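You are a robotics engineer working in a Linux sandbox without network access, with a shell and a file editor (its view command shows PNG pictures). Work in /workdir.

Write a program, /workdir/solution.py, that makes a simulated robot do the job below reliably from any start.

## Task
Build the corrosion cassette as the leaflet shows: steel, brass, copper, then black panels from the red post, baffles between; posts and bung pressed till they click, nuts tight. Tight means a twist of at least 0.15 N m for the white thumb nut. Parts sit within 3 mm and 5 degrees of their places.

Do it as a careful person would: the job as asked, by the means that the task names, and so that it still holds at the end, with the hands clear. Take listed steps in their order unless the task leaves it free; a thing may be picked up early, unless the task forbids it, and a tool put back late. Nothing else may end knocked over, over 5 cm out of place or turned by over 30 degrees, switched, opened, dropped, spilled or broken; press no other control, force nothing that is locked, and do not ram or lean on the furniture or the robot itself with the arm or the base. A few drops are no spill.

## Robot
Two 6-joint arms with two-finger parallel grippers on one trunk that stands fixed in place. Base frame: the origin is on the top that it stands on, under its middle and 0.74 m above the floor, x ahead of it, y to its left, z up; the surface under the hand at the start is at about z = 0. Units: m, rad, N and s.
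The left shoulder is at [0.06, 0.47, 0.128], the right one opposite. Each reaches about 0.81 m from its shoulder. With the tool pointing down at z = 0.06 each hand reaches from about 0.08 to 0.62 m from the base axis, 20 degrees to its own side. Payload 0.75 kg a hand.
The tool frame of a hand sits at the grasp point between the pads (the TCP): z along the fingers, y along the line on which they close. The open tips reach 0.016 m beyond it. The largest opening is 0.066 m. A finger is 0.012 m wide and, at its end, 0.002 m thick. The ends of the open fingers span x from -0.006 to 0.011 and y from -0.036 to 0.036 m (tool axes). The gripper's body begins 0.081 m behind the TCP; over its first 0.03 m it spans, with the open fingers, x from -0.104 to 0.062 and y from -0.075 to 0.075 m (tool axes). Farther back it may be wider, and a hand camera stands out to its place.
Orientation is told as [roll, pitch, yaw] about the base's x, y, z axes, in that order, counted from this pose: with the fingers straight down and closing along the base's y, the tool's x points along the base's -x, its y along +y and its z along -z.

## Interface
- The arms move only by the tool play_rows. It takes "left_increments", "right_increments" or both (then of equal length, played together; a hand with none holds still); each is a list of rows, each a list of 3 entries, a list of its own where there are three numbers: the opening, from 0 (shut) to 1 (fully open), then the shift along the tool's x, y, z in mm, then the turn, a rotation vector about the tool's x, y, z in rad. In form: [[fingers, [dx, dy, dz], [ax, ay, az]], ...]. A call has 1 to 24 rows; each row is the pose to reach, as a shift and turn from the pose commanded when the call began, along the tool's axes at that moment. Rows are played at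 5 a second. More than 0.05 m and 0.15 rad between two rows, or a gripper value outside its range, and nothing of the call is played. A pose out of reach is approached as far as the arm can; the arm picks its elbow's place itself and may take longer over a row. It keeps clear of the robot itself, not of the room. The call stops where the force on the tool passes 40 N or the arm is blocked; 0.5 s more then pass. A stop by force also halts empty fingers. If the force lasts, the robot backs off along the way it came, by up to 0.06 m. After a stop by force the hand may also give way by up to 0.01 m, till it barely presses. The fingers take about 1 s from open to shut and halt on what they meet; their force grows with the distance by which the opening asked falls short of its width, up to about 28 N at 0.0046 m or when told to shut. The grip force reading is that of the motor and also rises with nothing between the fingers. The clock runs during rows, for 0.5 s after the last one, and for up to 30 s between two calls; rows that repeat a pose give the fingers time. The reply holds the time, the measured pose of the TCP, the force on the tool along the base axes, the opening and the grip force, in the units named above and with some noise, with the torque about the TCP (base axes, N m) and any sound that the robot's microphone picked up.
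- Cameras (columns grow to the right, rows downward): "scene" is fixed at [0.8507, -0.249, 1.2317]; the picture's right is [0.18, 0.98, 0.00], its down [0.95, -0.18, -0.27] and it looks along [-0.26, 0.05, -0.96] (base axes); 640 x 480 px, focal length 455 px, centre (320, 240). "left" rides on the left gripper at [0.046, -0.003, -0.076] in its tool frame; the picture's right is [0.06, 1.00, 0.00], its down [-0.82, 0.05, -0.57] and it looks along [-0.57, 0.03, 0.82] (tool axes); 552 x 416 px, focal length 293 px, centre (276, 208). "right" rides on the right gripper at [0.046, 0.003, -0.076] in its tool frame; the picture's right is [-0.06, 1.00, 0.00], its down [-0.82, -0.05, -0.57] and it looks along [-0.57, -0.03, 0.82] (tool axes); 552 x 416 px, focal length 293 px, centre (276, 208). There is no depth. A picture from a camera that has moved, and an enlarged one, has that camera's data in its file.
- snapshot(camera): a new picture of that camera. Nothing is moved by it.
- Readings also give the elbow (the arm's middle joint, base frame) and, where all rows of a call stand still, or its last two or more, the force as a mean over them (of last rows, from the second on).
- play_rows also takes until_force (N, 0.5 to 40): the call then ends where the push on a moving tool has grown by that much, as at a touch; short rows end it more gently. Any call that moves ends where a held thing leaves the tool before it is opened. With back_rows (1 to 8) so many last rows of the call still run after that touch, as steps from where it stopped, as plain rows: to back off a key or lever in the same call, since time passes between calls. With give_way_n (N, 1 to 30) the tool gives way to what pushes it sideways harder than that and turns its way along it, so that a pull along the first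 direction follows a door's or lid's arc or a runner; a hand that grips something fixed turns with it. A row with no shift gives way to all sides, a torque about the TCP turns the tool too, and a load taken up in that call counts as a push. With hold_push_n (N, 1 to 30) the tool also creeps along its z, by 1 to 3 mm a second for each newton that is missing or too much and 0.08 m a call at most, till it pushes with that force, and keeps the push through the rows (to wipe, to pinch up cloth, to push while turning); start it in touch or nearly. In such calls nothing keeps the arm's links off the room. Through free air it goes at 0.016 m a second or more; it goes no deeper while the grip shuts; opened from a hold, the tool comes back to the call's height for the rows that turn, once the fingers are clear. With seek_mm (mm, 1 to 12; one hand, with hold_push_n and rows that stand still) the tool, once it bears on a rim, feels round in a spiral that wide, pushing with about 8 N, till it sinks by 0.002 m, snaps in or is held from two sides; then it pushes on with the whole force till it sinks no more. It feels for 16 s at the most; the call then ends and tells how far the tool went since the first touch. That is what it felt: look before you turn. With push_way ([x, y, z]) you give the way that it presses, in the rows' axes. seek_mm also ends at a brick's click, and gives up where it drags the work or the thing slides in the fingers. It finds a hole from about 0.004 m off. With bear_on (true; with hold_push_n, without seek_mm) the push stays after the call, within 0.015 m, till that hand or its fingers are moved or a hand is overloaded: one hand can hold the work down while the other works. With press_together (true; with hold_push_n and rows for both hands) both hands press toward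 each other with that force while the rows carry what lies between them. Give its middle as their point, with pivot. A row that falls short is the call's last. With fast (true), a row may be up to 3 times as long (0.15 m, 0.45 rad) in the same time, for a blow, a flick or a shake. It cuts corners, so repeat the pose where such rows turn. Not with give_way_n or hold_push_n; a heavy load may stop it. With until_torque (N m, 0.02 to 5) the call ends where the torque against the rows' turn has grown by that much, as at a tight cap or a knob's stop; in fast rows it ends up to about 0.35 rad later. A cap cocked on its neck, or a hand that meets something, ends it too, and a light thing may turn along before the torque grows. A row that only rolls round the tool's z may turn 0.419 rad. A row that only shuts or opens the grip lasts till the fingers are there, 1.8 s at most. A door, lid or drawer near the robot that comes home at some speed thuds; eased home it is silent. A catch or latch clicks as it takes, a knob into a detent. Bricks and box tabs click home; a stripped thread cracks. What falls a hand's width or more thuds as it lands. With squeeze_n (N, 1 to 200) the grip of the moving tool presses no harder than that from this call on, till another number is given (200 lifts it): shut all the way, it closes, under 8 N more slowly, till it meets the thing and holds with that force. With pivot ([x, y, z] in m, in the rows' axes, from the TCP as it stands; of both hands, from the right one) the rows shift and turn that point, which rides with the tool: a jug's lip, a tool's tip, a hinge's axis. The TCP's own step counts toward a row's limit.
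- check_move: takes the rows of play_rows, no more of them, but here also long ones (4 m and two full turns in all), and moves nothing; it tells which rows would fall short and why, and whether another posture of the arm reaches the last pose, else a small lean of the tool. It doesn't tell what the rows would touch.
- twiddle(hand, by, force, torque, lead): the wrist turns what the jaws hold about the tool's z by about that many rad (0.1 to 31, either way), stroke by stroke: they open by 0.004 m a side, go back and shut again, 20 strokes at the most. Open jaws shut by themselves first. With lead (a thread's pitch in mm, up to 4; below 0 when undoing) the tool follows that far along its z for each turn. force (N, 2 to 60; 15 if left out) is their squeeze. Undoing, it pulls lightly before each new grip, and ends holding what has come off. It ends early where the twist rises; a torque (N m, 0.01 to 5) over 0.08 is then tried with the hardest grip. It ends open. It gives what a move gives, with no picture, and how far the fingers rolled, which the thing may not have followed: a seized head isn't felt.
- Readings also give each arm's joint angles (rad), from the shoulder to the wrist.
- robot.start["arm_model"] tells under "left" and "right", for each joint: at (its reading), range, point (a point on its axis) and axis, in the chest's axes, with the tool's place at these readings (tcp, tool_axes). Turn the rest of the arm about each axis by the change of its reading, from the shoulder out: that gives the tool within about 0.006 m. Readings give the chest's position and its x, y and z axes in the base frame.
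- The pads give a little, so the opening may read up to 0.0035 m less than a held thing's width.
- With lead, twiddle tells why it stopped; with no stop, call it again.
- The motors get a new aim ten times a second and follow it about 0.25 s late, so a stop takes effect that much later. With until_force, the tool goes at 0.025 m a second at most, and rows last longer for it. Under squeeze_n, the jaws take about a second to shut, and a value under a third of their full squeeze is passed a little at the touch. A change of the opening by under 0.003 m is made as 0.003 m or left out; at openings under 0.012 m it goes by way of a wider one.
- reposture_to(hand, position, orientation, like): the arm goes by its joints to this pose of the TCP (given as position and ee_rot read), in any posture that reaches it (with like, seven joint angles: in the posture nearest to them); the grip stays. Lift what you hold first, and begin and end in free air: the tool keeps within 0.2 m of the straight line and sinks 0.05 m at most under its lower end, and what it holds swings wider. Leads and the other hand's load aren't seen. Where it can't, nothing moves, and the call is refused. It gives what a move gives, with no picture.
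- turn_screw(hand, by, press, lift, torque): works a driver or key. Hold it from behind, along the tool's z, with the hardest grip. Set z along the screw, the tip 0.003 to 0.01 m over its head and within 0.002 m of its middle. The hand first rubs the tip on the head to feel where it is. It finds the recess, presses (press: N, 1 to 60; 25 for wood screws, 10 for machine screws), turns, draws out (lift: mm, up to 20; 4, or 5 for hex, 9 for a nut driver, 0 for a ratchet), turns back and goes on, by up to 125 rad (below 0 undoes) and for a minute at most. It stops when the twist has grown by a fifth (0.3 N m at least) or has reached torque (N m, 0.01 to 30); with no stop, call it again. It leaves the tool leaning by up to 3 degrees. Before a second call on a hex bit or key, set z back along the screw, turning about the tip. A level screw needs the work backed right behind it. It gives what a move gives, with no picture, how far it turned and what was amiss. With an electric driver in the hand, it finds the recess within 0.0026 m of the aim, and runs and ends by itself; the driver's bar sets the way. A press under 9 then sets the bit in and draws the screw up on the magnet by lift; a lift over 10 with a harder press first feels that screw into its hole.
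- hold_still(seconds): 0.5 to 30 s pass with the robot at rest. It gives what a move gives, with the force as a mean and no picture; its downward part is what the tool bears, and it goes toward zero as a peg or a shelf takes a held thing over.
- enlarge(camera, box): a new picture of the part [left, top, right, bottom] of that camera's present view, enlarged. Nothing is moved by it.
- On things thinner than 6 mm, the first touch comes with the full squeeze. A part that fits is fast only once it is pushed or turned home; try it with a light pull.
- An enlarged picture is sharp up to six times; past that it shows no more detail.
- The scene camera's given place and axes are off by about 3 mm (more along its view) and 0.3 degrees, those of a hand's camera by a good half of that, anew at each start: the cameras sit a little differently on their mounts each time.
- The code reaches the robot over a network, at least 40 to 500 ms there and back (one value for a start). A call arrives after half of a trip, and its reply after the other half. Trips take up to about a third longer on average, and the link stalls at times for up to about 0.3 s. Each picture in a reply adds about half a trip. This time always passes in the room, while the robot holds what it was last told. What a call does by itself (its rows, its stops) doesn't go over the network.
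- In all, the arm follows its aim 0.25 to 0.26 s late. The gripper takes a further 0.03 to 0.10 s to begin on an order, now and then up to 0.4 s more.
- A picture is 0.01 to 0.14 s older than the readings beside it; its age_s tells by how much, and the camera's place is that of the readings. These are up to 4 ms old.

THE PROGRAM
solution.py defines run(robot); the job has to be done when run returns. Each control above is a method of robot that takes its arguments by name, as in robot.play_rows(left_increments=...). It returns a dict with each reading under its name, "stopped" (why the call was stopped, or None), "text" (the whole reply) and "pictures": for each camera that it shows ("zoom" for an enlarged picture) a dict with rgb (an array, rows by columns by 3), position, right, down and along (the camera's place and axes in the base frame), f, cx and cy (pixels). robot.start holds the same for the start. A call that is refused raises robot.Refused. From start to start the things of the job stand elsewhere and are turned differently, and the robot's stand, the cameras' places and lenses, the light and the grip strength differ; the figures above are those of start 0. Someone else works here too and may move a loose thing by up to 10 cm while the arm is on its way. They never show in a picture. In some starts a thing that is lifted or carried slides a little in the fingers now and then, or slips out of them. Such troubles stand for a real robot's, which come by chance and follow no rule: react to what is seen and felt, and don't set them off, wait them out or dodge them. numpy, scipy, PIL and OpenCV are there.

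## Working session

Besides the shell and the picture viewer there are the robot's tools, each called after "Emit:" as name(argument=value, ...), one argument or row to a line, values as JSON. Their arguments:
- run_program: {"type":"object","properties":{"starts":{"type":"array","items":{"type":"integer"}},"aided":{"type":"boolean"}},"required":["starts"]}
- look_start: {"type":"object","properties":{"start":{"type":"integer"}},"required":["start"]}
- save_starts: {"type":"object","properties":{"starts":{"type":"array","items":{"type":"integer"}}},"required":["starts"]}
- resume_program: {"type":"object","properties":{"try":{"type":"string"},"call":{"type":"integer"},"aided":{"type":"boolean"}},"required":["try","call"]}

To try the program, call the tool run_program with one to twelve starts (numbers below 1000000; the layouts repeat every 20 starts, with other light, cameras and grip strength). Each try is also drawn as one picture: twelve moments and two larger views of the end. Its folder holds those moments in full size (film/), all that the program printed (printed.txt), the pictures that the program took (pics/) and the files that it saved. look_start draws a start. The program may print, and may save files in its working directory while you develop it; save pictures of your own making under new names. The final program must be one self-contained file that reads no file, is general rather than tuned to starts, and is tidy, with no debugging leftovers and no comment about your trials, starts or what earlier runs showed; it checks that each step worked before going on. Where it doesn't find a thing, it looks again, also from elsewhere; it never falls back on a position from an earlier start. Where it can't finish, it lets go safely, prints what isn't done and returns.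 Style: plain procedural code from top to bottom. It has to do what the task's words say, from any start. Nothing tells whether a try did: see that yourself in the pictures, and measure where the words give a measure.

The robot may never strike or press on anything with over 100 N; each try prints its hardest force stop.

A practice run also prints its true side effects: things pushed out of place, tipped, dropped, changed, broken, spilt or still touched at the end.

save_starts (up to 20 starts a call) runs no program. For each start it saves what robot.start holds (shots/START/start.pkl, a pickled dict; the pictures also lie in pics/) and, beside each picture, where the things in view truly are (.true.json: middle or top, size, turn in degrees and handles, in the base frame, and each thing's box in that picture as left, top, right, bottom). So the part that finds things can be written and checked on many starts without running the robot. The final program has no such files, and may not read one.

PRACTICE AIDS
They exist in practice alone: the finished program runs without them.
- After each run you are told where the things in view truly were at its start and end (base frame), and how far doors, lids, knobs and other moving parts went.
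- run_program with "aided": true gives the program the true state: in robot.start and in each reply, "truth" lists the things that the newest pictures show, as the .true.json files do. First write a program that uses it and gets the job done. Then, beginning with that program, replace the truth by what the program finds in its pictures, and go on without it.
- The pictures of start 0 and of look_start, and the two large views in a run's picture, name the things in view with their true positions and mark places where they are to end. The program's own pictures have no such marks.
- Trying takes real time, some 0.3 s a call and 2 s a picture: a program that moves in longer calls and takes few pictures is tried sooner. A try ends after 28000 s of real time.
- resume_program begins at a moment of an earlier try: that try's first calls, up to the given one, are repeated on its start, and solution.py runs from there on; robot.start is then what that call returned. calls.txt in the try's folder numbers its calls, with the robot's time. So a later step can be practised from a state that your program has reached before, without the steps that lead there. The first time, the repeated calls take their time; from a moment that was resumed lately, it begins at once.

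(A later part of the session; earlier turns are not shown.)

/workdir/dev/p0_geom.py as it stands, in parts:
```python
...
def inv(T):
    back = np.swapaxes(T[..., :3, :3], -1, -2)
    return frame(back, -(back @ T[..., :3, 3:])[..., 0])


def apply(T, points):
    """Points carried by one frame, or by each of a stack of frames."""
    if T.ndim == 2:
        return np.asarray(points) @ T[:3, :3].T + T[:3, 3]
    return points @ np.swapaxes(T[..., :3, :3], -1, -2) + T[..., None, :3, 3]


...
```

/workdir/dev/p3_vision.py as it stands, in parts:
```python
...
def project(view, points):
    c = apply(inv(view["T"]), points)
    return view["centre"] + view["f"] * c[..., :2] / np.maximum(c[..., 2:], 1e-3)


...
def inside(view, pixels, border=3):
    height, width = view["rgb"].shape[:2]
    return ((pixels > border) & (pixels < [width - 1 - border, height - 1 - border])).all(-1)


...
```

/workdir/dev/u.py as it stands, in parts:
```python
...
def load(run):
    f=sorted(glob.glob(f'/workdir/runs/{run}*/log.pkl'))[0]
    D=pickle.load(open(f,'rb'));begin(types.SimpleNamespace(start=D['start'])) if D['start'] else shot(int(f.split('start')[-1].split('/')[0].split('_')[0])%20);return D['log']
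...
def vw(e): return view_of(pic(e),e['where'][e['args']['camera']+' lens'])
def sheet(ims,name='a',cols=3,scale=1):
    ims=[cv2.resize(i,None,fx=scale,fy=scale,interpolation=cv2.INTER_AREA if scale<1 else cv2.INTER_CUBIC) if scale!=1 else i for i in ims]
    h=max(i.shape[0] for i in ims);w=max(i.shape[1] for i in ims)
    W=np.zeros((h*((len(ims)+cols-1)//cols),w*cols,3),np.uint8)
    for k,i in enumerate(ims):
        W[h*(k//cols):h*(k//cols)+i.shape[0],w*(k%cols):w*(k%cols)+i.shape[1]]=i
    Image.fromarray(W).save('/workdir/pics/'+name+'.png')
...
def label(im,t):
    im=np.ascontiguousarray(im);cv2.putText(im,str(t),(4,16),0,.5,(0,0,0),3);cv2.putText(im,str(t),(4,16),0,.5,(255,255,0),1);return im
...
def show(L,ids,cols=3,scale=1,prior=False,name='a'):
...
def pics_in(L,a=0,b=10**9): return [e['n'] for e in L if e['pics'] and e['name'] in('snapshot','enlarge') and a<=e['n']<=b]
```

```bash
cd /workdir; awk '/STEP 17/{p=1} p{print}' runs/021_start100/log.txt | grep -v ' fit .* \(base\|keeper\|board\|rack\|panel.*\) True\|> lower\|> twist\|> rule\|> close' | cut -c1-110 | sed 's/   fit / /; s/\[-\?[0-9.]*, -\?[0-9.]*, -\?[0-9.]*\]$//' | awk 'NR>39' | awk '{printf "%s | ", $0} NR%3==0{print ""}' | head -60
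```

```text
[1408] right nut 2 True 0.8 266 [0.7, -0.2, -0.3]  | [1412]   sweep 710 530 0.04 9.7 | [1416] right nut 2 True 0.79 262 [0.2, -0.1, 0.0]  | 
[1422]   sweep 710 530 0.05 9.1 | [1426] right nut 2 True 0.79 264 [-0.1, 0.0, 0.1]  | [1432]   sweep 710 530 0.01 8.4 | 
[1436] right nut 2 True 0.78 254 [-0.1, -0.0, 0.1]  | [1439]   sweep 710 530 0.01 7.8 | [1443] right nut 2 True 0.79 260 [-0.1, 0.0, 0.0]  | 
[1450]   sweep 710 530 0.06 7.2 | [1454] right nut 2 True 0.83 257 [-0.0, -0.1, 0.3]  | [1461]   sweep 710 530 0.08 6.8 | 
[1465] right nut 2 True 0.8 264 [-0.1, 0.1, 0.0]  | [1468]   sweep 710 530 0.09 6.1 | [1472] right nut 2 True 0.82 259 [-0.0, -0.0, 0.1]  | 
[1476]   sweep 710 530 0.05 5.5 | [1480] right nut 2 True 0.83 258 [-0.2, 0.1, 0.1]  | [1487]   sweep 710 530 0.03 5.0 | 
[1491] right nut 2 True 0.81 254 [0.0, 0.0, -0.1]  | [1498]   sweep 710 530 0.05 4.3 | [1502] right nut 2 True 0.78 259 [0.1, 0.0, -0.1]  | 
[1505]   sweep 710 530 0.13 3.5 | [1509] right nut 2 True 0.81 270 [-0.1, 0.0, -0.0]  | [1511] STOP stopped in row 4 (right hand): the torque grew by the amount asked; the commanded pose is now the  | 
[1511]   sweep 710 530 -0.26 2.9 | [1514] right nut 2 True 0.81 263 [0.1, 0.1, -0.0]  | [1519] STOP stopped in row 3 (right hand): the torque grew by the amount asked; the commanded pose is now the  | 
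[1519]   sweep 710 530 -0.18 2.8 | [1522] right nut 2 True 0.82 257 [0.0, 0.0, 0.2]  | [1525] STOP stopped in row 3 (right hand): the torque grew by the amount asked; the commanded pose is now the  | 
[1525]   sweep 710 530 -0.23 2.9 | [1528] right nut 2 True 0.83 263 [-0.0, 0.0, 0.1]  | [1534] STOP stopped in row 4 (right hand): the torque grew by the amount asked; the commanded pose is now the  | 
[1534]   sweep 710 530 -0.23 2.9 | [1537] right nut 2 True 0.81 267 [-0.0, 0.0, -0.1]  | [1542] STOP stopped in row 4 (right hand): the torque grew by the amount asked; the commanded pose is now the  | 
[1542]   sweep 710 530 -0.17 2.7 | [1545] right nut 2 True 0.81 260 [0.0, -0.0, 0.2]  | [1549] STOP stopped in row 4 (right hand): the torque grew by the amount asked; the commanded pose is now the  | 
[1549]   sweep 710 530 -0.24 2.8 | [1552] right nut 2 True 0.8 262 [-0.0, -0.0, -0.1]  | [1558] STOP stopped in row 4 (right hand): the torque grew by the amount asked; the commanded pose is now the  | 
[1558]   sweep 710 530 -0.23 2.7 | [1561] right nut 2 True 0.83 269 [0.0, -0.0, -0.0]  | [1564] STOP stopped in row 10 (right hand): the torque grew by the amount asked; the commanded pose is now the | 
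[1564]   sweep 710 530 -0.09 2.6 | [1567] right nut 2 True 0.81 265 [-0.1, 0.1, 0.3]  | [1571] STOP stopped in row 4 (right hand): the torque grew by the amount asked; the commanded pose is now the  | 
[1571]   sweep 710 530 -0.2 2.7 | [1574] right nut 2 True 0.8 258 [0.1, 0.0, 0.3]  | [1577] STOP stopped in row 4 (right hand): the torque grew by the amount asked; the commanded pose is now the  | 
[1577]   sweep 710 530 -0.2 2.9 | [1580] right nut 2 True 0.82 261 [-0.0, 0.0, -0.1]  | [1583] STOP stopped in row 5 (right hand): the torque grew by the amount asked; the commanded pose is now the  | 
[1583]   sweep 710 530 -0.11 2.7 | [1586] right nut 2 True 0.81 258 [-0.0, -0.0, 0.1]  | [1590] STOP stopped in row 4 (right hand): the torque grew by the amount asked; the commanded pose is now the  | 
[1590]   sweep 710 530 -0.24 2.7 | [1593] right nut 2 True 0.82 260 [0.0, -0.0, 0.2]  | [1597] STOP stopped in row 4 (right hand): the torque grew by the amount asked; the commanded pose is now the  | 
[1597]   sweep 710 530 -0.12 2.8 | [1600] right nut 2 True 0.79 257 [-0.0, 0.0, -0.1]  | [1603] STOP stopped in row 4 (right hand): the torque grew by the amount asked; the commanded pose is now the  | 
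[1603]   sweep 710 530 -0.16 2.7 | [1606] right nut 2 True 0.82 256 [-0.0, 0.0, -0.0]  | [1612] STOP stopped in row 4 (right hand): the torque grew by the amount asked; the commanded pose is now the  | 
[1612]   sweep 710 530 -0.14 2.6 | [1615] right nut 2 True 0.82 260 [-0.0, -0.0, -0.0]  | [1618] STOP stopped in row 4 (right hand): the torque grew by the amount asked; the commanded pose is now the  | 
[1618]   sweep 710 530 -0.21 2.5 | [1621] right nut 2 True 0.83 260 [-0.0, -0.0, 0.1]  | [1626] STOP stopped in row 4 (right hand): the torque grew by the amount asked; the commanded pose is now the  | 
[1626]   sweep 710 530 -0.17 2.6 | [1629] right nut 2 True 0.82 260 [0.1, 0.0, 0.1]  | [1635] STOP stopped in row 4 (right hand): the torque grew by the amount asked; the commanded pose is now the  | 
[1635]   sweep 710 530 -0.2 2.6 | [1638] right nut 2 True 0.83 261 [0.0, -0.0, 0.2]  | [1643] STOP stopped in row 4 (right hand): the torque grew by the amount asked; the commanded pose is now the  | 
[1643]   sweep 710 530 -0.24 2.7 | [1646] right nut 2 True 0.83 261 [-0.0, -0.0, 0.0]  | [1650] STOP stopped in row 4 (right hand): the torque grew by the amount asked; the commanded pose is now the  | 
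[1650]   sweep 710 530 -0.26 2.7 | [1653] right nut 2 True 0.78 271 [-0.0, -0.0, 0.1]  | [1656] STOP stopped in row 5 (right hand): the torque grew by the amount asked; the commanded pose is now the  | 
[1656]   sweep 710 530 -0.15 2.7 | [1659] right nut 2 True 0.81 267 [-0.0, 0.1, 0.0]  | [1665] STOP stopped in row 5 (right hand): the torque grew by the amount asked; the commanded pose is now the  | 
[1665]   sweep 710 530 -0.19 2.6 | [1668] right nut 2 True 0.81 263 [-0.0, 0.0, 0.0]  | [1672] STOP stopped in row 3 (right hand): the held thing left the tool; the commanded pose is now the measure | 
[1672]   sweep 710 530 -0.02 2.6 | [1676] right base False 0.36 163 [-16.1, 22.8, 8.6]  | [1676] right nut 2 False 0.51 219 [3.9, 9.8, 0.9]  | 
[1676] TROUBLE the nut 2 is not on its stud | [1676] > take_stock_again | [1688] scene base False 0.36 350 [-2.9, -10.1, -5.7]  | 
[1688] scene tag True 0.98 49 [0.9, -0.2, 0.1]  | [1688] scene nut 1 True 0.97 115 [-0.1, 0.1, 0.3]  | [1688] scene nut 2 True 0.94 90 [-0.4, 1.3, 0.0]  | 
[1688] STEP 17 white nut t 2471.2 real 3546 | [1688] > screw_down nut 2  | [1688] stroke right 30 670 630 | 
[1690] right nut 2 True 0.83 285 [0.0, -0.1, -0.6]  | [1695] STOP stopped in row 4 (right hand): the torque grew by the amount asked; the commanded pose is now the  | [1695]   sweep 670 630 -0.12 1.1 | 
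[1698] right nut 2 True 0.89 239 [0.0, 0.5, -0.4]  | [1702]   sweep 670 666 0.06 0.8 | [1703]   sweep 666 662 -0.08 0.8 | 
[1704]   sweep 662 658 0.04 0.8 | [1705]   sweep 658 654 0.04 0.8 | [1706]   sweep 654 650 0.06 0.8 | 
[1711]   sweep 670 666 0.12 0.8 | [1712]   sweep 666 662 -0.01 0.8 | [1713]   sweep 662 658 0.19 0.8 | 
[1714]   sweep 658 654 0.28 0.8 | [1715]   sweep 654 650 0.44 0.8 | [1716] < twist_taken 0.4 | 
[1717] STEP 18 white nut t 2514.7 real 3605 | [1719] left nut 1 True 0.81 307 [-0.7, -0.5, -0.5]  | [1719] < rule_out_lookalikes None [672.0, 267.0, 7.0] [-0.02, -0.0, 1.0] 169 | 
[1724] < close_in True tilt 46 bend 1.14 w 26.5  | [1726] left nut 1 True 0.79 270 [-2.1, 0.4, 0.1]  | [1726] > insert nut 1  | 
[1730] right nut 1 True 0.86 254 [1.5, -2.8, 0.7]  | [1731] left nut 1 True 0.85 255 [-1.8, 0.3, -1.1]  | [1733] right nut 1 True 0.85 245 [0.5, 0.1, 0.4]  | 
[1734] left nut 1 True 0.86 255 [-0.4, 0.3, -0.3]  | [1738] right nut 1 True 0.89 246 [0.1, -0.5, 0.2]  | [1739] left nut 1 True 0.93 250 [-0.4, 0.5, -0.9]  | 
[1739] < lower True [-0.8, -0.2, 1.4] 0.2 tilt 46 bend 1.10 | [1742] right nut 1 True 0.91 285 [0.3, 0.4, 5.3]  | [1743] left nut 1 True 0.66 288 [-0.6, -0.2, -0.3]  | 
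[1743] < insert None [-0.5, -0.3, 1.4] 0.3 | [1743] > screw_down nut 1  | [1743] stroke left 30 650 540 | 
[1748] left nut 1 True 0.89 263 [0.2, -0.3, -0.6]  | [1754]   sweep 650 540 0.17 8.1 | [1757] left nut 1 True 0.91 231 [0.1, -0.1, -0.0]  | 
[1761]   sweep 650 540 0.15 7.7 | [1764] left nut 1 True 0.94 231 [-0.1, -0.1, -0.0]  | [1769]   sweep 650 540 0.18 7.3 | 
[1772] left nut 1 True 0.87 234 [-0.0, 0.0, 0.0]  | [1778]   sweep 650 540 0.18 6.9 | [1781] left nut 1 True 0.91 235 [0.1, -0.1, -0.1]  | 
[1786]   sweep 650 540 0.23 6.5 | [1789] left nut 1 True 0.94 238 [-0.0, -0.1, -0.2]  | [1791]   sweep 650 540 0.19 6.0 | 
[1794] left nut 1 True 0.88 237 [-0.0, 0.3, 0.2]  | [1800]   sweep 650 540 0.2 5.8 | [1803] left nut 1 True 0.91 232 [0.0, 0.2, 0.2]  | 
[1809]   sweep 650 540 0.2 5.5 | [1812] left nut 1 True 0.9 240 [0.0, -0.1, -0.2]  | [1817]   sweep 650 540 0.21 4.9 | 
[1820] left nut 1 True 0.9 229 [-0.0, -0.1, -0.0]  | [1822]   sweep 650 540 0.19 4.5 | [1825] left nut 1 True 0.9 232 [0.0, 0.3, 0.2]  | 
[1831]   sweep 650 540 0.24 4.2 | [1834] left nut 1 True 0.9 230 [-0.0, 0.1, -0.0]  | [1837]   sweep 650 540 0.19 3.7 | 
[1840] left nut 1 True 0.92 227 [0.0, -0.0, -0.0]  | [1846]   sweep 650 540 0.17 3.3 | [1849] left nut 1 True 0.91 240 [-0.0, -0.2, -0.1]  | 
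[1854]   sweep 650 540 0.21 2.8 | [1857] left nut 1 True 0.94 232 [0.1, 0.0, 0.1]  | [1863]   sweep 650 540 0.17 2.5 | 
[1866] left nut 1 True 0.91 231 [0.0, 0.0, 0.0]  | [1870]   sweep 650 540 0.12 2.1 | [1873] left nut 1 True 0.92 231 [-0.0, 0.2, 0.1]  | 
[1876]   sweep 650 540 0.19 1.8 | [1879] left nut 1 True 0.91 234 [0.0, -0.0, 0.0]  | [1882]   sweep 650 540 0.24 1.4 | 
[1885] left nut 1 True 0.91 232 [0.1, -0.0, -0.1]  | [1888]   sweep 650 540 0.18 0.9 | [1891] left nut 1 True 0.96 224 [-0.1, -0.1, -0.1]  | 
[1899]   sweep 650 646 0.16 0.4 | [1900]   sweep 646 642 0.21 0.4 | [1901]   sweep 642 638 0.17 0.4 | 
[1902]   sweep 638 634 0.16 0.4 | [1903]   sweep 634 630 0.14 0.4 | [1907]   sweep 650 646 0.22 0.4 | 
```

```bash
cd /workdir; awk '/STEP 17/{p=1} p{print}' runs/021_start100/log.txt | awk -F'[][]' '$2>=1907' | grep -v ' fit .* \(keeper\|board\|panel.*\) True\|> lower\|> twist\|> rule\|sweep' | cut -c1-120 | sed 's/   fit / /' | head -75; cd dev;  python3 - <<'E'
exec(open('u.py').read())
L=load('021_start100')
for k in range(1664,1676):
    e=L[k]
    if e['name']=='play_rows': print(k,len(e['args']['right_increments']),e['r']['right_position'],e['r']['right_ee_rot'],e['r']['right_wrist_force'],e['r']['right_width'],e['r'].get('heard'))
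show(L,[1667,1675,pics_in(L,1995,2003)[-1],len(L)-3,len(L)-2,len(L)-1],3,.7)
E
```

```text
[1912] < twist_taken 0.06
[1918] STOP stopped in row 8 (left hand): the torque grew by the amount asked; the commanded pose is now the measured on
[1921] left base True 0.92 174 [-0.1, -0.0, 0.2] [-0.2, 0.0, -0.0]
[1921] left nut 1 True 0.95 227 [-0.1, -0.0, 0.0] [-0.1, -0.2, 0.0]
[1937] < twist_taken 0.36
[1938] STEP 19 purple tag t 2899.6 real 4270
[1938] > close_in right tag  0.0
[1940] right rack True 0.73 350 [0.3, 1.7, -0.5] [0.2, -0.1, 0.3]
[1940] right tag True 0.99 154 [0.7, -0.7, -0.3] [0.6, 0.7, 0.3]
[1945] < close_in True tilt 44 bend 1.94 w 1.8 [-0.5, 0.0, 0.2]
[1947] right tag True 0.94 97 [-2.7, 0.7, 2.3] [1.5, 4.2, 0.6]
[1947] > hand_over tag 
[1949] right tag True 0.94 124 [1.9, -0.4, -1.3] [-0.5, -2.1, -0.1]
[1949] > close_in left tag  0.0
[1952] left base True 0.97 96 [0.7, -1.9, 0.7] [-0.5, 0.0, 0.7]
[1952] left tag True 0.94 201 [2.4, 1.9, -0.5] [-0.2, -2.1, -0.6]
[1957] < close_in True tilt 52 bend 1.29 w 1.8 [0.1, -0.5, -1.0]
[1960] left tag True 0.99 123 [-0.9, 0.4, -1.3] [1.6, -0.3, 0.1]
[1960] > hand_over tag 
[1963] left tag True 0.97 126 [-0.2, -1.2, -0.6] [-1.3, 0.1, -0.1]
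[1963] > close_in right tag  0.0
[1965] right base True 0.99 313 [-1.2, -1.8, -2.7] [-0.2, 0.4, 0.0]
[1965] right tag True 0.98 185 [1.4, 1.2, 1.5] [-0.6, -0.4, 0.2]
[1970] < close_in True tilt 39 bend 1.50 w 1.8 [-0.6, 0.6, -0.4]
[1973] right tag True 0.98 117 [2.1, -0.4, -1.5] [0.0, -2.4, -0.1]
[1973] > insert tag 
[1977] left base True 0.96 344 [-0.0, -1.3, -0.1] [-0.0, -0.2, 0.4]
[1977] left tag True 0.99 69 [-1.7, -2.5, 0.8] [-3.2, 3.0, -2.0]
[1978] right base True 0.88 166 [-0.1, -0.1, 0.6] [-0.3, -0.2, -0.5]
[1978] right tag True 1.0 114 [0.1, 2.4, 0.4] [3.2, -0.3, 1.9]
[1980] left base True 0.94 316 [-0.1, 0.1, -0.1] [0.1, -0.1, 0.0]
[1980] left tag True 1.0 84 [-0.1, -1.9, -0.8] [-1.0, -0.1, -0.1]
[1981] right base True 0.85 241 [-0.3, -1.3, -0.5] [-0.4, -0.0, -0.1]
[1981] right tag True 0.99 113 [-0.1, -0.1, 0.1] [0.3, 0.1, 0.0]
[1985] left base True 0.91 321 [0.1, 0.6, 0.2] [0.3, -0.1, 0.1]
[1986] right base True 0.81 288 [-1.6, -1.9, 2.7] [-0.7, 1.0, 0.5]
[1986] right tag True 0.99 97 [0.4, 0.8, -0.2] [0.3, -0.4, -0.1]
[1986] < lower True [-0.5, -0.6, 5.3] 0.6 tilt 45 bend 0.60
[1989] left base True 0.95 314 [0.4, 0.5, -0.1] [0.2, -0.1, -0.0]
[1990] right base True 0.8 350 [-2.6, -1.0, 4.3] [-0.0, 1.3, 0.3]
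[1990] right tag True 0.72 220 [-12.4, -1.1, 8.6] [-2.2, 10.1, 0.7]
[1990] < insert None [-5.9, -1.6, 8.2] 1.6
[1990] > close_in right tag  0.0
[1993] right base True 0.81 350 [-2.1, -0.8, 1.5] [0.2, 0.2, -0.2]
[1993] right tag True 0.82 107 [6.6, 0.8, 3.7] [-1.5, 14.4, 0.8]
[2003] TROUBLE the right hand has missed the tag
[2003] > take_stock_again
[2016] scene base True 0.93 350 [-0.1, 0.2, -0.1] [-0.1, -0.1, -0.1]
[2016] scene rack True 0.91 350 [0.0, -0.1, -0.6] [0.2, -0.2, 0.1]
[2016] scene tag True 0.87 60 [3.1, -2.4, -0.6] [0.3, 0.8, -0.1]
[2016] STEP 19 purple tag t 3015.9 real 4404
[2016] > close_in right tag  0.0
[2019] right base True 0.79 350 [-3.2, 0.1, 1.6] [0.3, 0.1, 0.0]
[2019] right tag True 0.85 176 [0.4, 0.7, -1.0] [-0.2, 0.0, -0.4]
[2027] TROUBLE the right hand has missed the tag
[2027] > take_stock_again
[2039] scene base True 0.94 350 [-0.6, 0.8, -0.1] [-0.1, -0.0, 0.1]
[2039] scene rack True 0.91 350 [0.0, 0.1, -0.4] [0.1, -0.1, 0.0]
[2039] scene tag True 0.85 54 [1.5, -1.5, -0.2] [0.1, -0.0, -0.1]
[2039] STEP 19 purple tag t 3043.7 real 4425
[2039] > close_in right tag  0.0
[2042] right base True 0.81 350 [-3.1, -0.3, 1.7] [0.3, 0.2, 0.1]
[2042] right tag True 0.86 175 [0.3, 0.6, -1.0] [-0.5, -0.1, -0.3]
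[2053] < close_in True tilt 43 bend 0.54 w 1.7 [-2.0, -1.3, -1.1]
[2055] right tag True 0.98 108 [5.8, -1.1, -6.8] [0.1, -0.4, -1.1]
[2055] > insert tag 
[2059] left base True 0.92 117 [-0.1, -0.1, 0.8] [-0.4, 0.1, 0.2]
[2059] left tag True 0.99 153 [-1.1, -1.7, -2.9] [-0.4, -1.6, 0.8]
[2060] right base True 0.78 350 [-2.3, -1.9, 0.5] [0.6, 0.2, 0.1]
[2060] right tag True 0.98 127 [0.8, 0.3, 0.4] [-0.0, 0.5, -1.6]
[2063] left base True 0.94 140 [0.2, 0.3, 0.5] [-0.1, 0.1, -0.0]
[2063] left tag True 0.99 100 [-0.5, -1.2, -0.9] [0.1, 0.2, 0.3]
[2064] right base True 0.8 350 [-5.0, -0.8, 3.9] [1.3, 1.3, 0.3]
[2064] right tag True 0.97 131 [0.7, 0.2, 0.1] [-0.4, 0.1, 0.5]
[2070] left base True 0.77 198 [5.1, 1.1, -3.4] [-1.4, -0.9, -0.3]
1664 24 [0.4337, -0.1588, 0.1247] [-0.017, -0.021, 0.854] [-4.2, -4.1, -1.9] 0.0263 None
1665 3 [0.4337, -0.1588, 0.1248] [-0.017, -0.021, 0.867] [-3.3, -4.4, -1.2] 0.0402 None
1666 5 [0.4326, -0.1597, 0.1248] [-0.024, -0.005, 1.199] [9.0, 7.3, -2.0] 0.0402 None
1668 2 [0.433, -0.1581, 0.1267] [-0.023, -0.012, 1.183] [1.7, -0.1, -5.3] 0.0402 None
1669 3 [0.4333, -0.1579, 0.1271] [-0.019, -0.016, 1.18] [-3.1, -2.5, -3.7] 0.027 None
1670 24 [0.4276, -0.1518, 0.1261] [0.023, 0.033, -1.81] [11.5, 13.0, -3.0] 0.0144 None
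1671 3 [0.4253, -0.1507, 0.126] [0.017, 0.037, -1.934] [-2.4, -3.1, -1.7] 0.0 None
1672 3 [0.4254, -0.1508, 0.126] [0.017, 0.037, -1.934] [1.6, 2.3, -0.3] 0.04 None
1673 24 [0.4324, -0.161, 0.1262] [-0.023, -0.005, 1.173] [7.0, 5.8, -0.6] 0.04 None
1674 2 [0.4324, -0.1578, 0.122] [-0.018, -0.008, 1.183] [-5.4, -3.9, 0.0] 0.04 NoneTraceback (most recent call last):
  File "<stdin>", line 6, in <module>
IndexError: list index out of range
```

View /workdir/pics/a.png

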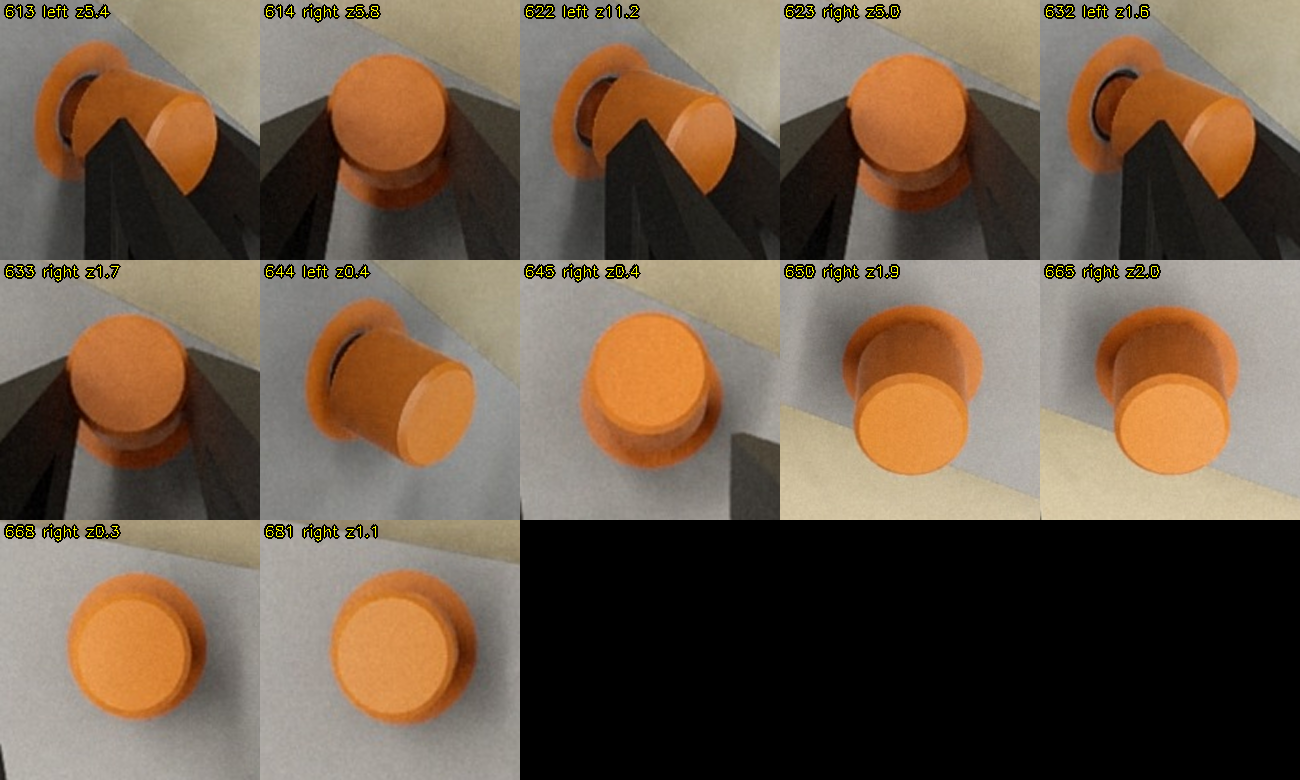

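```bash
cd /workdir/dev;  python3 - <<'E'
exec(open('u.py').read())
L=load('021_start100')
show(L,[1667,1675,1989,1992,len(L)-3,len(L)-1],3,.7)
E
ls ../runs/021_start100/film
```

```text
00_0s.png
01_84s.png
02_215s.png
03_392s.png
04_685s.png
05_896s.png
06_1234s.png
07_1688s.png
08_2227s.png
09_2471s.png
10_2887s.png
11_3132s.png
```

View /workdir/pics/a.png

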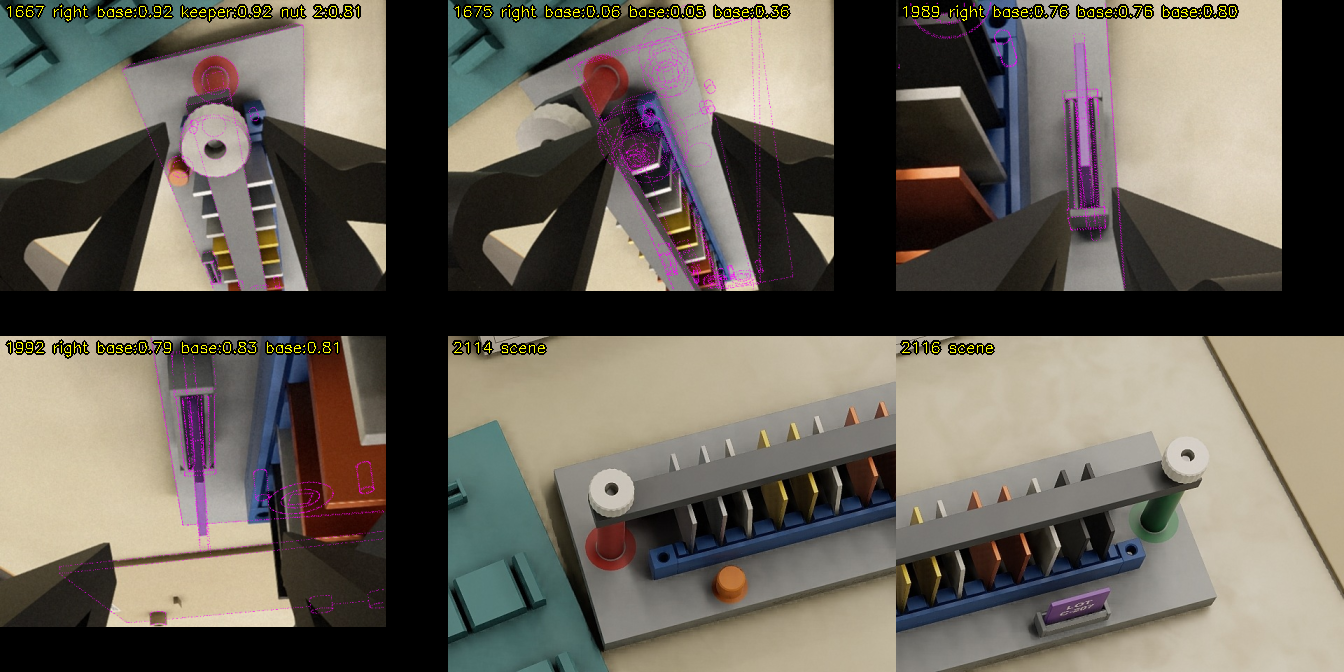

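```bash
cd /workdir/dev;  python3 - <<'E'
exec(open('u.py').read())
L=load('021_start100')
show(L,[1976,1977,1979,1980,1984,1985],3,.8)
for k in range(1978,1990):
    e=L[k]
    if e['name']=='play_rows' and 'right_increments' in e['args']: print(k,len(e['args']['right_increments']),np.round((inv(e['where']['base'])@e['where']['tag'])[:3,3]*1e3-[70,-52,18],1),e['r']['right_wrist_force'],e['r']['right_width'])
E
```

```text
1978 4 [ 0.8  1.  18.4] [22.3, 16.8, -3.0] 0.0018
1981 2 [-0.2  0.3 16.7] [22.0, 16.8, -2.2] 0.0018
1982 5 [-0.6 -1.   7.3] [1.0, 1.3, 4.5] 0.0018
1983 2 [-0.7 -1.4  5.9] [-2.8, -3.3, 1.6] 0.0018
1986 3 [-1.9 -2.2  5.8] [-14.8, -11.6, 0.2] 0.0095
1987 6 [-1.9 -2.2  5.8] [19.4, 13.5, -3.9] 0.0096
```

View /workdir/pics/a.png

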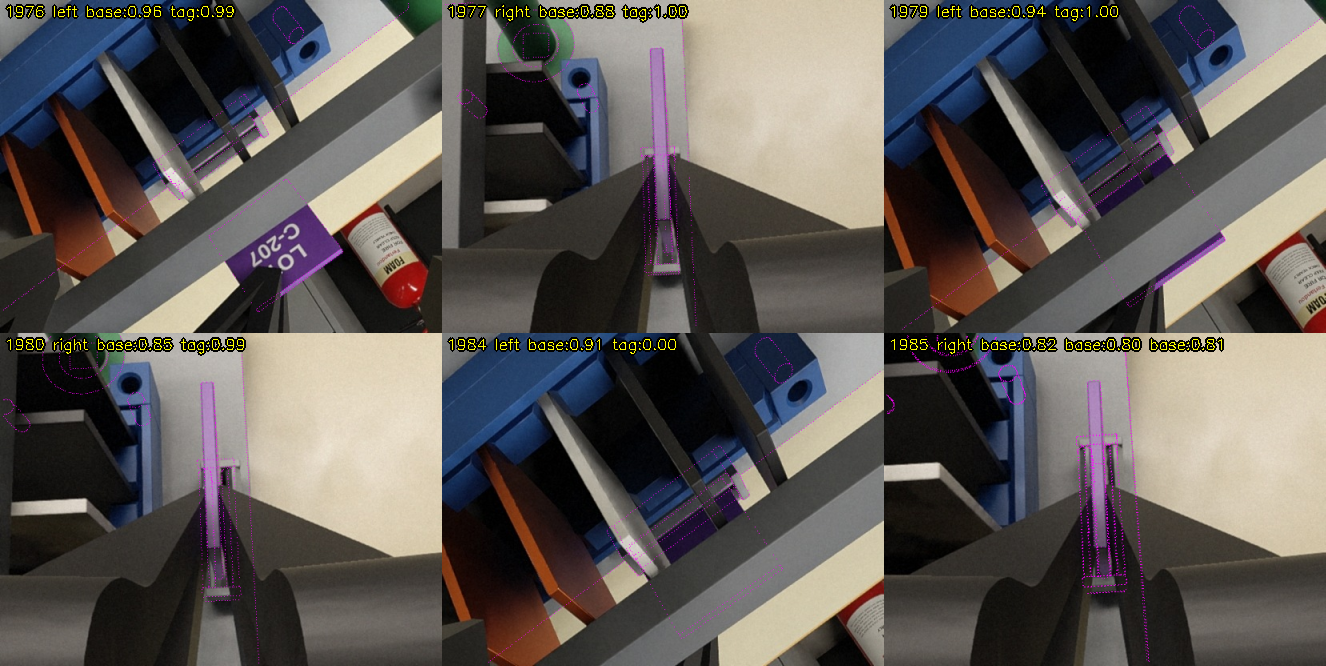

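```bash
cd /workdir/dev;  python3 - <<'E'
exec(open('u.py').read())
L=load('021_start100')
ims=[]
for k in pics_in(L,2003,2017):
    e=L[k];v=vw(e);v['T']=e['where']['scene lens'];c=project(v,apply(e['where']['base'],[[.07,-.052,.035]]))[0].astype(int)
    if inside(v,c[None],40)[0] and v['f']>900:
        im=v['rgb'][max(c[1]-60,0):c[1]+60,max(c[0]-80,0):c[0]+80];ims.append(label(cv2.resize(im,None,fx=3,fy=3,interpolation=cv2.INTER_CUBIC),k))
L=load('021_start102')
ids=[k for k in pics_in(L,1100,1146) if L[k]['args']['camera']!='scene'];print(ids)
ids2=[k for k in pics_in(L,880,893)];print(ids2)
sheet(ims,'b',3)
show(L,ids[:4]+ids2[-2:],3,.8)
E
grep -v ' fit .* \(keeper\|board\|rack\) True\|> lower\|> twist\|rule_\|sweep' ../runs/021_start102/log.txt | awk -F'[][]' '($2>=705 && $2<=925)' | grep -v 'base True\|fit scene' | cut -c1-115 | sed 's/   fit / /' | head -120
```

```text
[1105, 1109, 1110, 1126, 1127, 1143, 1144]
[880, 882, 885]
[705] right panel 8 True 1.0 207 [-0.1, -0.3, -0.4] [0.6, -0.4, -0.7]
[705] < insert None [0.4, 0.1, -0.1] 0.4
[705] STEP 11 white panel t 1352.2 real 1758
[705] > close_in right panel 4  0.0
[708] right panel 4 True 0.96 97 [-0.3, -0.1, -0.0] [-0.0, -0.2, 0.1]
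[715] < close_in True tilt 15 bend 1.03 w 1.9 [0.6, 0.3, 1.6]
[717] right panel 4 True 0.87 143 [0.1, 2.1, -0.1] [2.6, -0.2, -0.1]
[717] > hand_over panel 4 
[720] right panel 4 True 0.96 137 [-0.1, 0.5, -0.2] [0.4, 0.4, -0.4]
[720] > close_in left panel 4  0.0
[723] left panel 4 True 0.96 201 [1.0, -4.6, -0.1] [-3.5, 0.0, -0.1]
[727] < close_in True tilt 36 bend 1.44 w 1.9 [0.8, -1.9, -0.6]
[730] left panel 4 True 0.96 142 [-0.7, -0.1, -0.2] [2.8, 0.1, 1.5]
[730] > insert panel 4 
[734] right panel 4 True 0.99 216 [-0.7, 5.6, -0.9] [-1.1, -0.0, -1.6]
[735] left panel 4 True 0.91 164 [0.2, 0.3, -0.2] [-0.2, -0.0, -0.1]
[735] < insert None [-1.8, 4.3, 33.9] 2.0
[735] > insert panel 4 
[738] right panel 4 True 0.99 209 [0.6, -0.4, -0.4] [0.1, -0.3, -0.0]
[739] left panel 4 True 0.9 161 [-0.3, -0.1, 0.5] [-0.1, 0.3, -0.0]
[741] right panel 4 True 0.99 140 [0.1, -0.0, -1.0] [0.1, -0.0, 0.0]
[742] left panel 4 True 0.9 165 [-0.0, 0.3, -0.7] [-0.0, 0.0, 0.2]
[751] right panel 4 True 0.97 118 [-0.0, -0.2, -0.4] [1.4, 0.3, 0.8]
[752] left panel 4 True 0.98 102 [0.7, 1.0, -0.8] [-0.0, -0.1, 0.3]
[752] < lower True [0.5, -1.2, -0.3] 1.8 tilt 61 bend 0.51
[755] right panel 4 True 0.99 174 [-1.2, -0.6, 5.6] [-0.4, -1.5, -0.3]
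[756] left panel 4 True 0.9 136 [1.0, 1.3, -0.2] [-0.0, 1.5, 1.2]
[756] < insert None [-0.2, -1.1, 2.1] 1.8
[756] > push_home panel 4 
[761] right panel 4 True 0.99 221 [-0.1, -0.0, -2.4] [-0.9, 0.5, -0.9]
[767] > bear_down right  
[770] < bear_down None 1
[774] right panel 4 True 1.0 221 [0.5, -0.6, -2.3] [-0.5, 0.1, -0.8]
[774] < push_home None [0.2, -1.0, -0.8] 0.4
[774] STEP 12 black panel t 1495.7 real 1947
[774] > close_in right panel 5  0.0
[776] right panel 5 True 0.99 106 [-0.2, 0.0, -0.3] [-0.0, -0.0, -0.2]
[780] < close_in True tilt 15 bend 1.05 w 1.9 [-0.1, 0.3, 0.8]
[782] right panel 5 True 0.96 148 [0.2, 1.8, -0.0] [1.6, -0.2, -0.1]
[782] > hand_over panel 5 
[785] right panel 5 True 0.99 120 [-1.6, -0.3, 0.7] [-0.3, 0.8, -0.1]
[785] > close_in left panel 5  0.0
[788] left panel 5 True 0.97 183 [1.0, -9.3, -0.9] [-6.2, -0.3, 0.6]
[791] < close_in True tilt 46 bend 1.30 w 1.9 [-0.1, -1.2, -0.7]
[794] left panel 5 True 0.98 144 [-0.6, -2.9, 0.4] [-0.2, -0.2, 1.3]
[794] > insert panel 5 
[798] left panel 5 True 0.98 139 [0.8, 3.2, -0.5] [4.2, 0.1, 0.1]
[801] left panel 5 True 0.95 143 [0.5, 1.0, -0.4] [2.3, 0.0, -0.1]
[807] left panel 5 True 1.0 126 [0.5, 2.2, -0.2] [2.9, -0.5, 0.1]
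[808] < lower False [-2.3, 0.4, 18.3] 1.7 tilt 64 bend 0.78
[811] left panel 5 True 0.99 135 [-0.1, -0.2, 0.9] [-0.6, 0.4, 0.0]
[816] left panel 5 True 0.92 127 [-0.6, 0.1, 0.4] [-0.8, 0.3, -0.1]
[817] < lower False [-2.2, 0.0, 19.6] 1.1 tilt 66 bend 0.80
[820] left panel 5 True 0.95 140 [0.3, -0.8, 0.1] [-1.3, -0.2, 0.0]
[827] left panel 5 True 0.96 123 [-0.4, 0.3, -0.5] [0.6, -0.0, 0.0]
[828] < lower False [-1.2, 0.5, 18.1] 0.5 tilt 65 bend 0.79
[830] left panel 5 True 0.95 131 [0.3, 0.0, -0.4] [0.6, 0.1, 0.1]
[835] left panel 5 True 0.96 131 [0.3, -0.1, 0.8] [-0.1, -0.2, -0.0]
[836] < lower False [-1.0, -0.7, 18.1] 0.8 tilt 65 bend 0.78
[840] left panel 5 True 0.94 135 [-0.1, -0.0, -0.3] [0.8, 0.2, -0.1]
[845] left panel 5 True 0.99 135 [0.1, 2.3, -0.8] [3.9, 0.1, 0.1]
[846] < lower False [-0.7, -1.4, 19.0] 2.1 tilt 66 bend 0.79
[846] < insert None [-0.7, -1.4, 19.0] 2.1
[846] > hand_over panel 5 
[848] left panel 5 True 0.96 135 [-0.7, -0.6, 0.1] [-2.1, 0.0, -0.1]
[848] > close_in right panel 5  0.0
[850] right panel 5 True 0.85 181 [-1.1, -1.7, -2.1] [-1.0, -0.6, -0.6]
[854] < close_in True tilt 71 bend 2.02 w 1.9 [0.4, 0.3, -0.7]
[857] right panel 5 True 0.86 159 [-1.1, -4.4, -4.2] [-6.7, 0.7, 0.2]
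[857] > hand_over panel 5 
[863] right panel 5 True 0.9 146 [-0.1, 3.5, 0.7] [5.5, 0.2, -0.2]
[863] > close_in left panel 5  0.0
[866] left panel 5 True 0.92 191 [1.9, -0.9, 3.2] [1.2, -1.4, -0.6]
[869] < close_in True tilt 54 bend 1.41 w 1.9 [0.2, -1.0, -0.3]
[872] left panel 5 True 0.94 138 [-0.0, 3.3, 0.0] [-0.4, -0.1, 1.4]
[872] > insert panel 5 
[880] right panel 5 True 1.0 112 [2.6, 9.8, 2.3] [0.3, -0.5, -0.3]
[881] left panel 5 True 0.94 90 [-1.0, -2.0, -0.3] [0.2, 1.1, 0.1]
[881] < insert None [1.6, 8.0, 38.7] 0.8
[881] > hand_over panel 5 
[883] left panel 5 True 0.97 139 [-1.2, -6.4, -0.2] [-3.4, -0.1, 0.2]
[883] > close_in right panel 5  0.0
[886] right panel 5 True 0.96 226 [-1.0, 6.1, -3.1] [3.4, -0.5, -1.1]
[893] TROUBLE the right hand has missed the panel 5
[893] > take_stock_again
[905] STEP 12 black panel t 1765.6 real 2368
[905] > insert panel 5 
[909] right panel 5 True 1.0 108 [3.0, 6.2, -0.1] [-0.5, -0.6, -0.6]
[910] left panel 5 True 0.95 124 [0.4, -1.5, -0.8] [-0.0, 0.4, 0.4]
[913] right panel 5 True 0.99 80 [0.0, 0.2, 0.0] [0.2, 0.0, -0.2]
[914] left panel 5 True 0.93 123 [0.0, -0.6, -0.0] [0.1, 0.1, 0.0]
[920] right panel 5 True 0.96 69 [-0.5, 0.6, 0.5] [0.2, 0.8, -0.6]
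[921] left panel 5 True 0.94 87 [0.1, -1.3, 0.9] [0.4, -0.7, 0.2]
[921] < lower True [0.7, 1.5, 2.9] 0.9 tilt 60 bend 0.71
[924] right panel 5 True 1.0 126 [1.5, -1.2, -3.2] [-0.6, 0.3, -0.6]
[925] left panel 5 True 0.98 127 [-1.3, 0.4, 1.0] [0.0, -0.1, 0.8]
[925] < insert None [0.2, 1.7, -0.3] 0.7
[925] STEP 13 black panel t 1807.2 real 2444
[925] > close_in right panel 10  0.0Traceback (most recent call last):
  File "<stdin>", line 11, in <module>
  File "<string>", line 16, in sheet
ValueError: max() iterable argument is empty
```

View /workdir/pics/b.png

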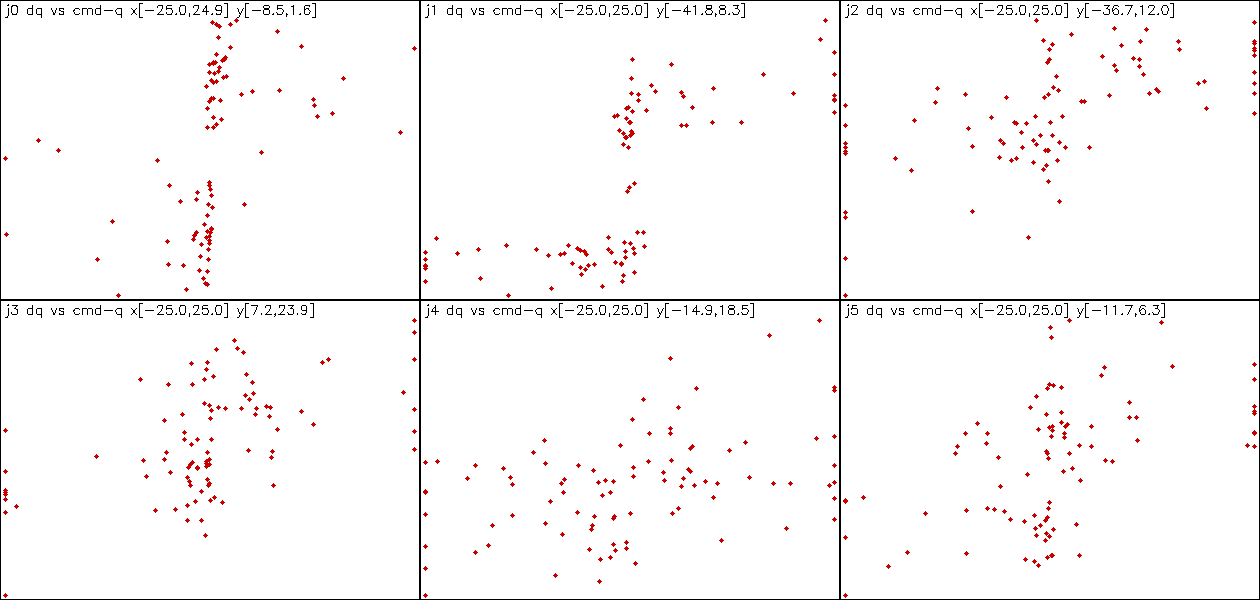

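View /workdir/pics/a.png

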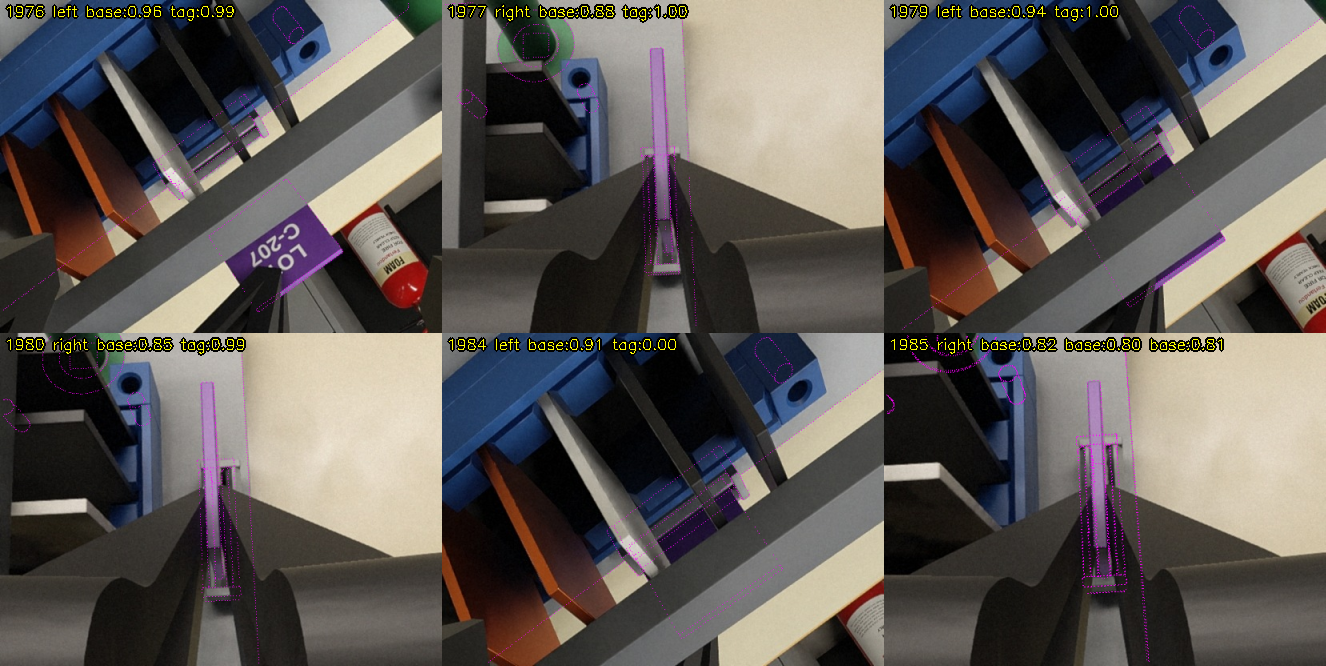

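```bash
cd /workdir/dev;  python3 - <<'E'
exec(open('u.py').read())
L=load('021_start102')
show(L,[796,797,879,1109,1110,1144],3,.8)
print(open('../runs/021_start102/log.txt').read().split('STEP 17')[1][:2500])
E
```

```text
 white nut t 2168.4 real 2922
[1081] > close_in left nut 1  0.03
[1083]   fit left board True 1.0 74 [-1.6, 0.1, 0.3] [0.1, 0.4, -0.1]
[1083]   fit left nut 1 True 0.78 268 [0.2, 1.7, -2.8] [-2.8, -0.3, 0.0]
[1083] > rule_out_lookalikes nut 1 
[1083] < rule_out_lookalikes None [468.0, 225.0, 7.0] [0.03, -0.02, 1.0] 36
[1086] < close_in True tilt 29 bend 1.74 w 25.9 [-1.1, 0.5, 0.0]
[1088]   fit left nut 1 True 0.72 214 [-1.0, -1.4, 0.4] [-2.0, -0.7, 0.5]
[1088] > set_down nut 1 
[1090]   fit left nut 1 True 0.77 217 [-0.7, -1.2, -0.6] [-0.7, 0.7, -0.2]
[1095]   fit left base True 0.89 123 [-0.2, 1.1, 0.1] [0.8, 0.1, -0.1]
[1095]   fit left nut 1 True 0.74 274 [0.6, 0.3, 0.5] [0.0, 0.6, -0.0]
[1095] > close_in right nut 1  0.03
[1098]   fit right base True 1.0 93 [5.6, -3.3, 0.1] [-3.2, -0.4, 0.3]
[1098]   fit right nut 1 True 0.82 319 [-1.7, -2.5, -0.2] [1.7, 0.7, 0.2]
[1098] > rule_out_lookalikes nut 1 
[1098] < rule_out_lookalikes None [322.0, -62.0, 1.0] [0.01, -0.01, 1.0] 0
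[1104] < close_in True tilt 32 bend 1.68 w 25.9 [2.5, 2.2, 3.3]
[1106]   fit right nut 1 True 0.65 273 [-0.7, 1.1, -0.0] [-0.1, 0.3, -0.0]
[1106] > insert nut 1 
[1110]   fit left nut 1 True 0.86 246 [1.8, 2.9, -3.3] [-1.0, 0.4, -0.0]
[1111]   fit right nut 1 True 0.8 255 [0.7, -0.8, 0.3] [0.5, -0.4, -0.1]
[1111] TROUBLE the base is not where it should be
[1111] > take_stock_again
[1123]   fit scene base True 0.91 350 [-3.6, 2.5, -0.9] [2.2, 0.2, -0.1]
[1123]   fit scene board True 0.93 350 [-0.5, 0.0, 0.1] [0.1, -0.0, 0.0]
[1123]   fit scene rack True 0.92 350 [-0.1, -0.4, 0.1] [0.0, 0.1, -0.1]
[1123]   fit scene tag True 0.95 61 [-0.0, 0.0, 0.0] [0.1, 0.1, -0.0]
[1123]   fit scene nut 2 True 0.92 112 [0.2, 0.1, 0.8] [0.2, 0.1, -0.0]
[1123] 
```

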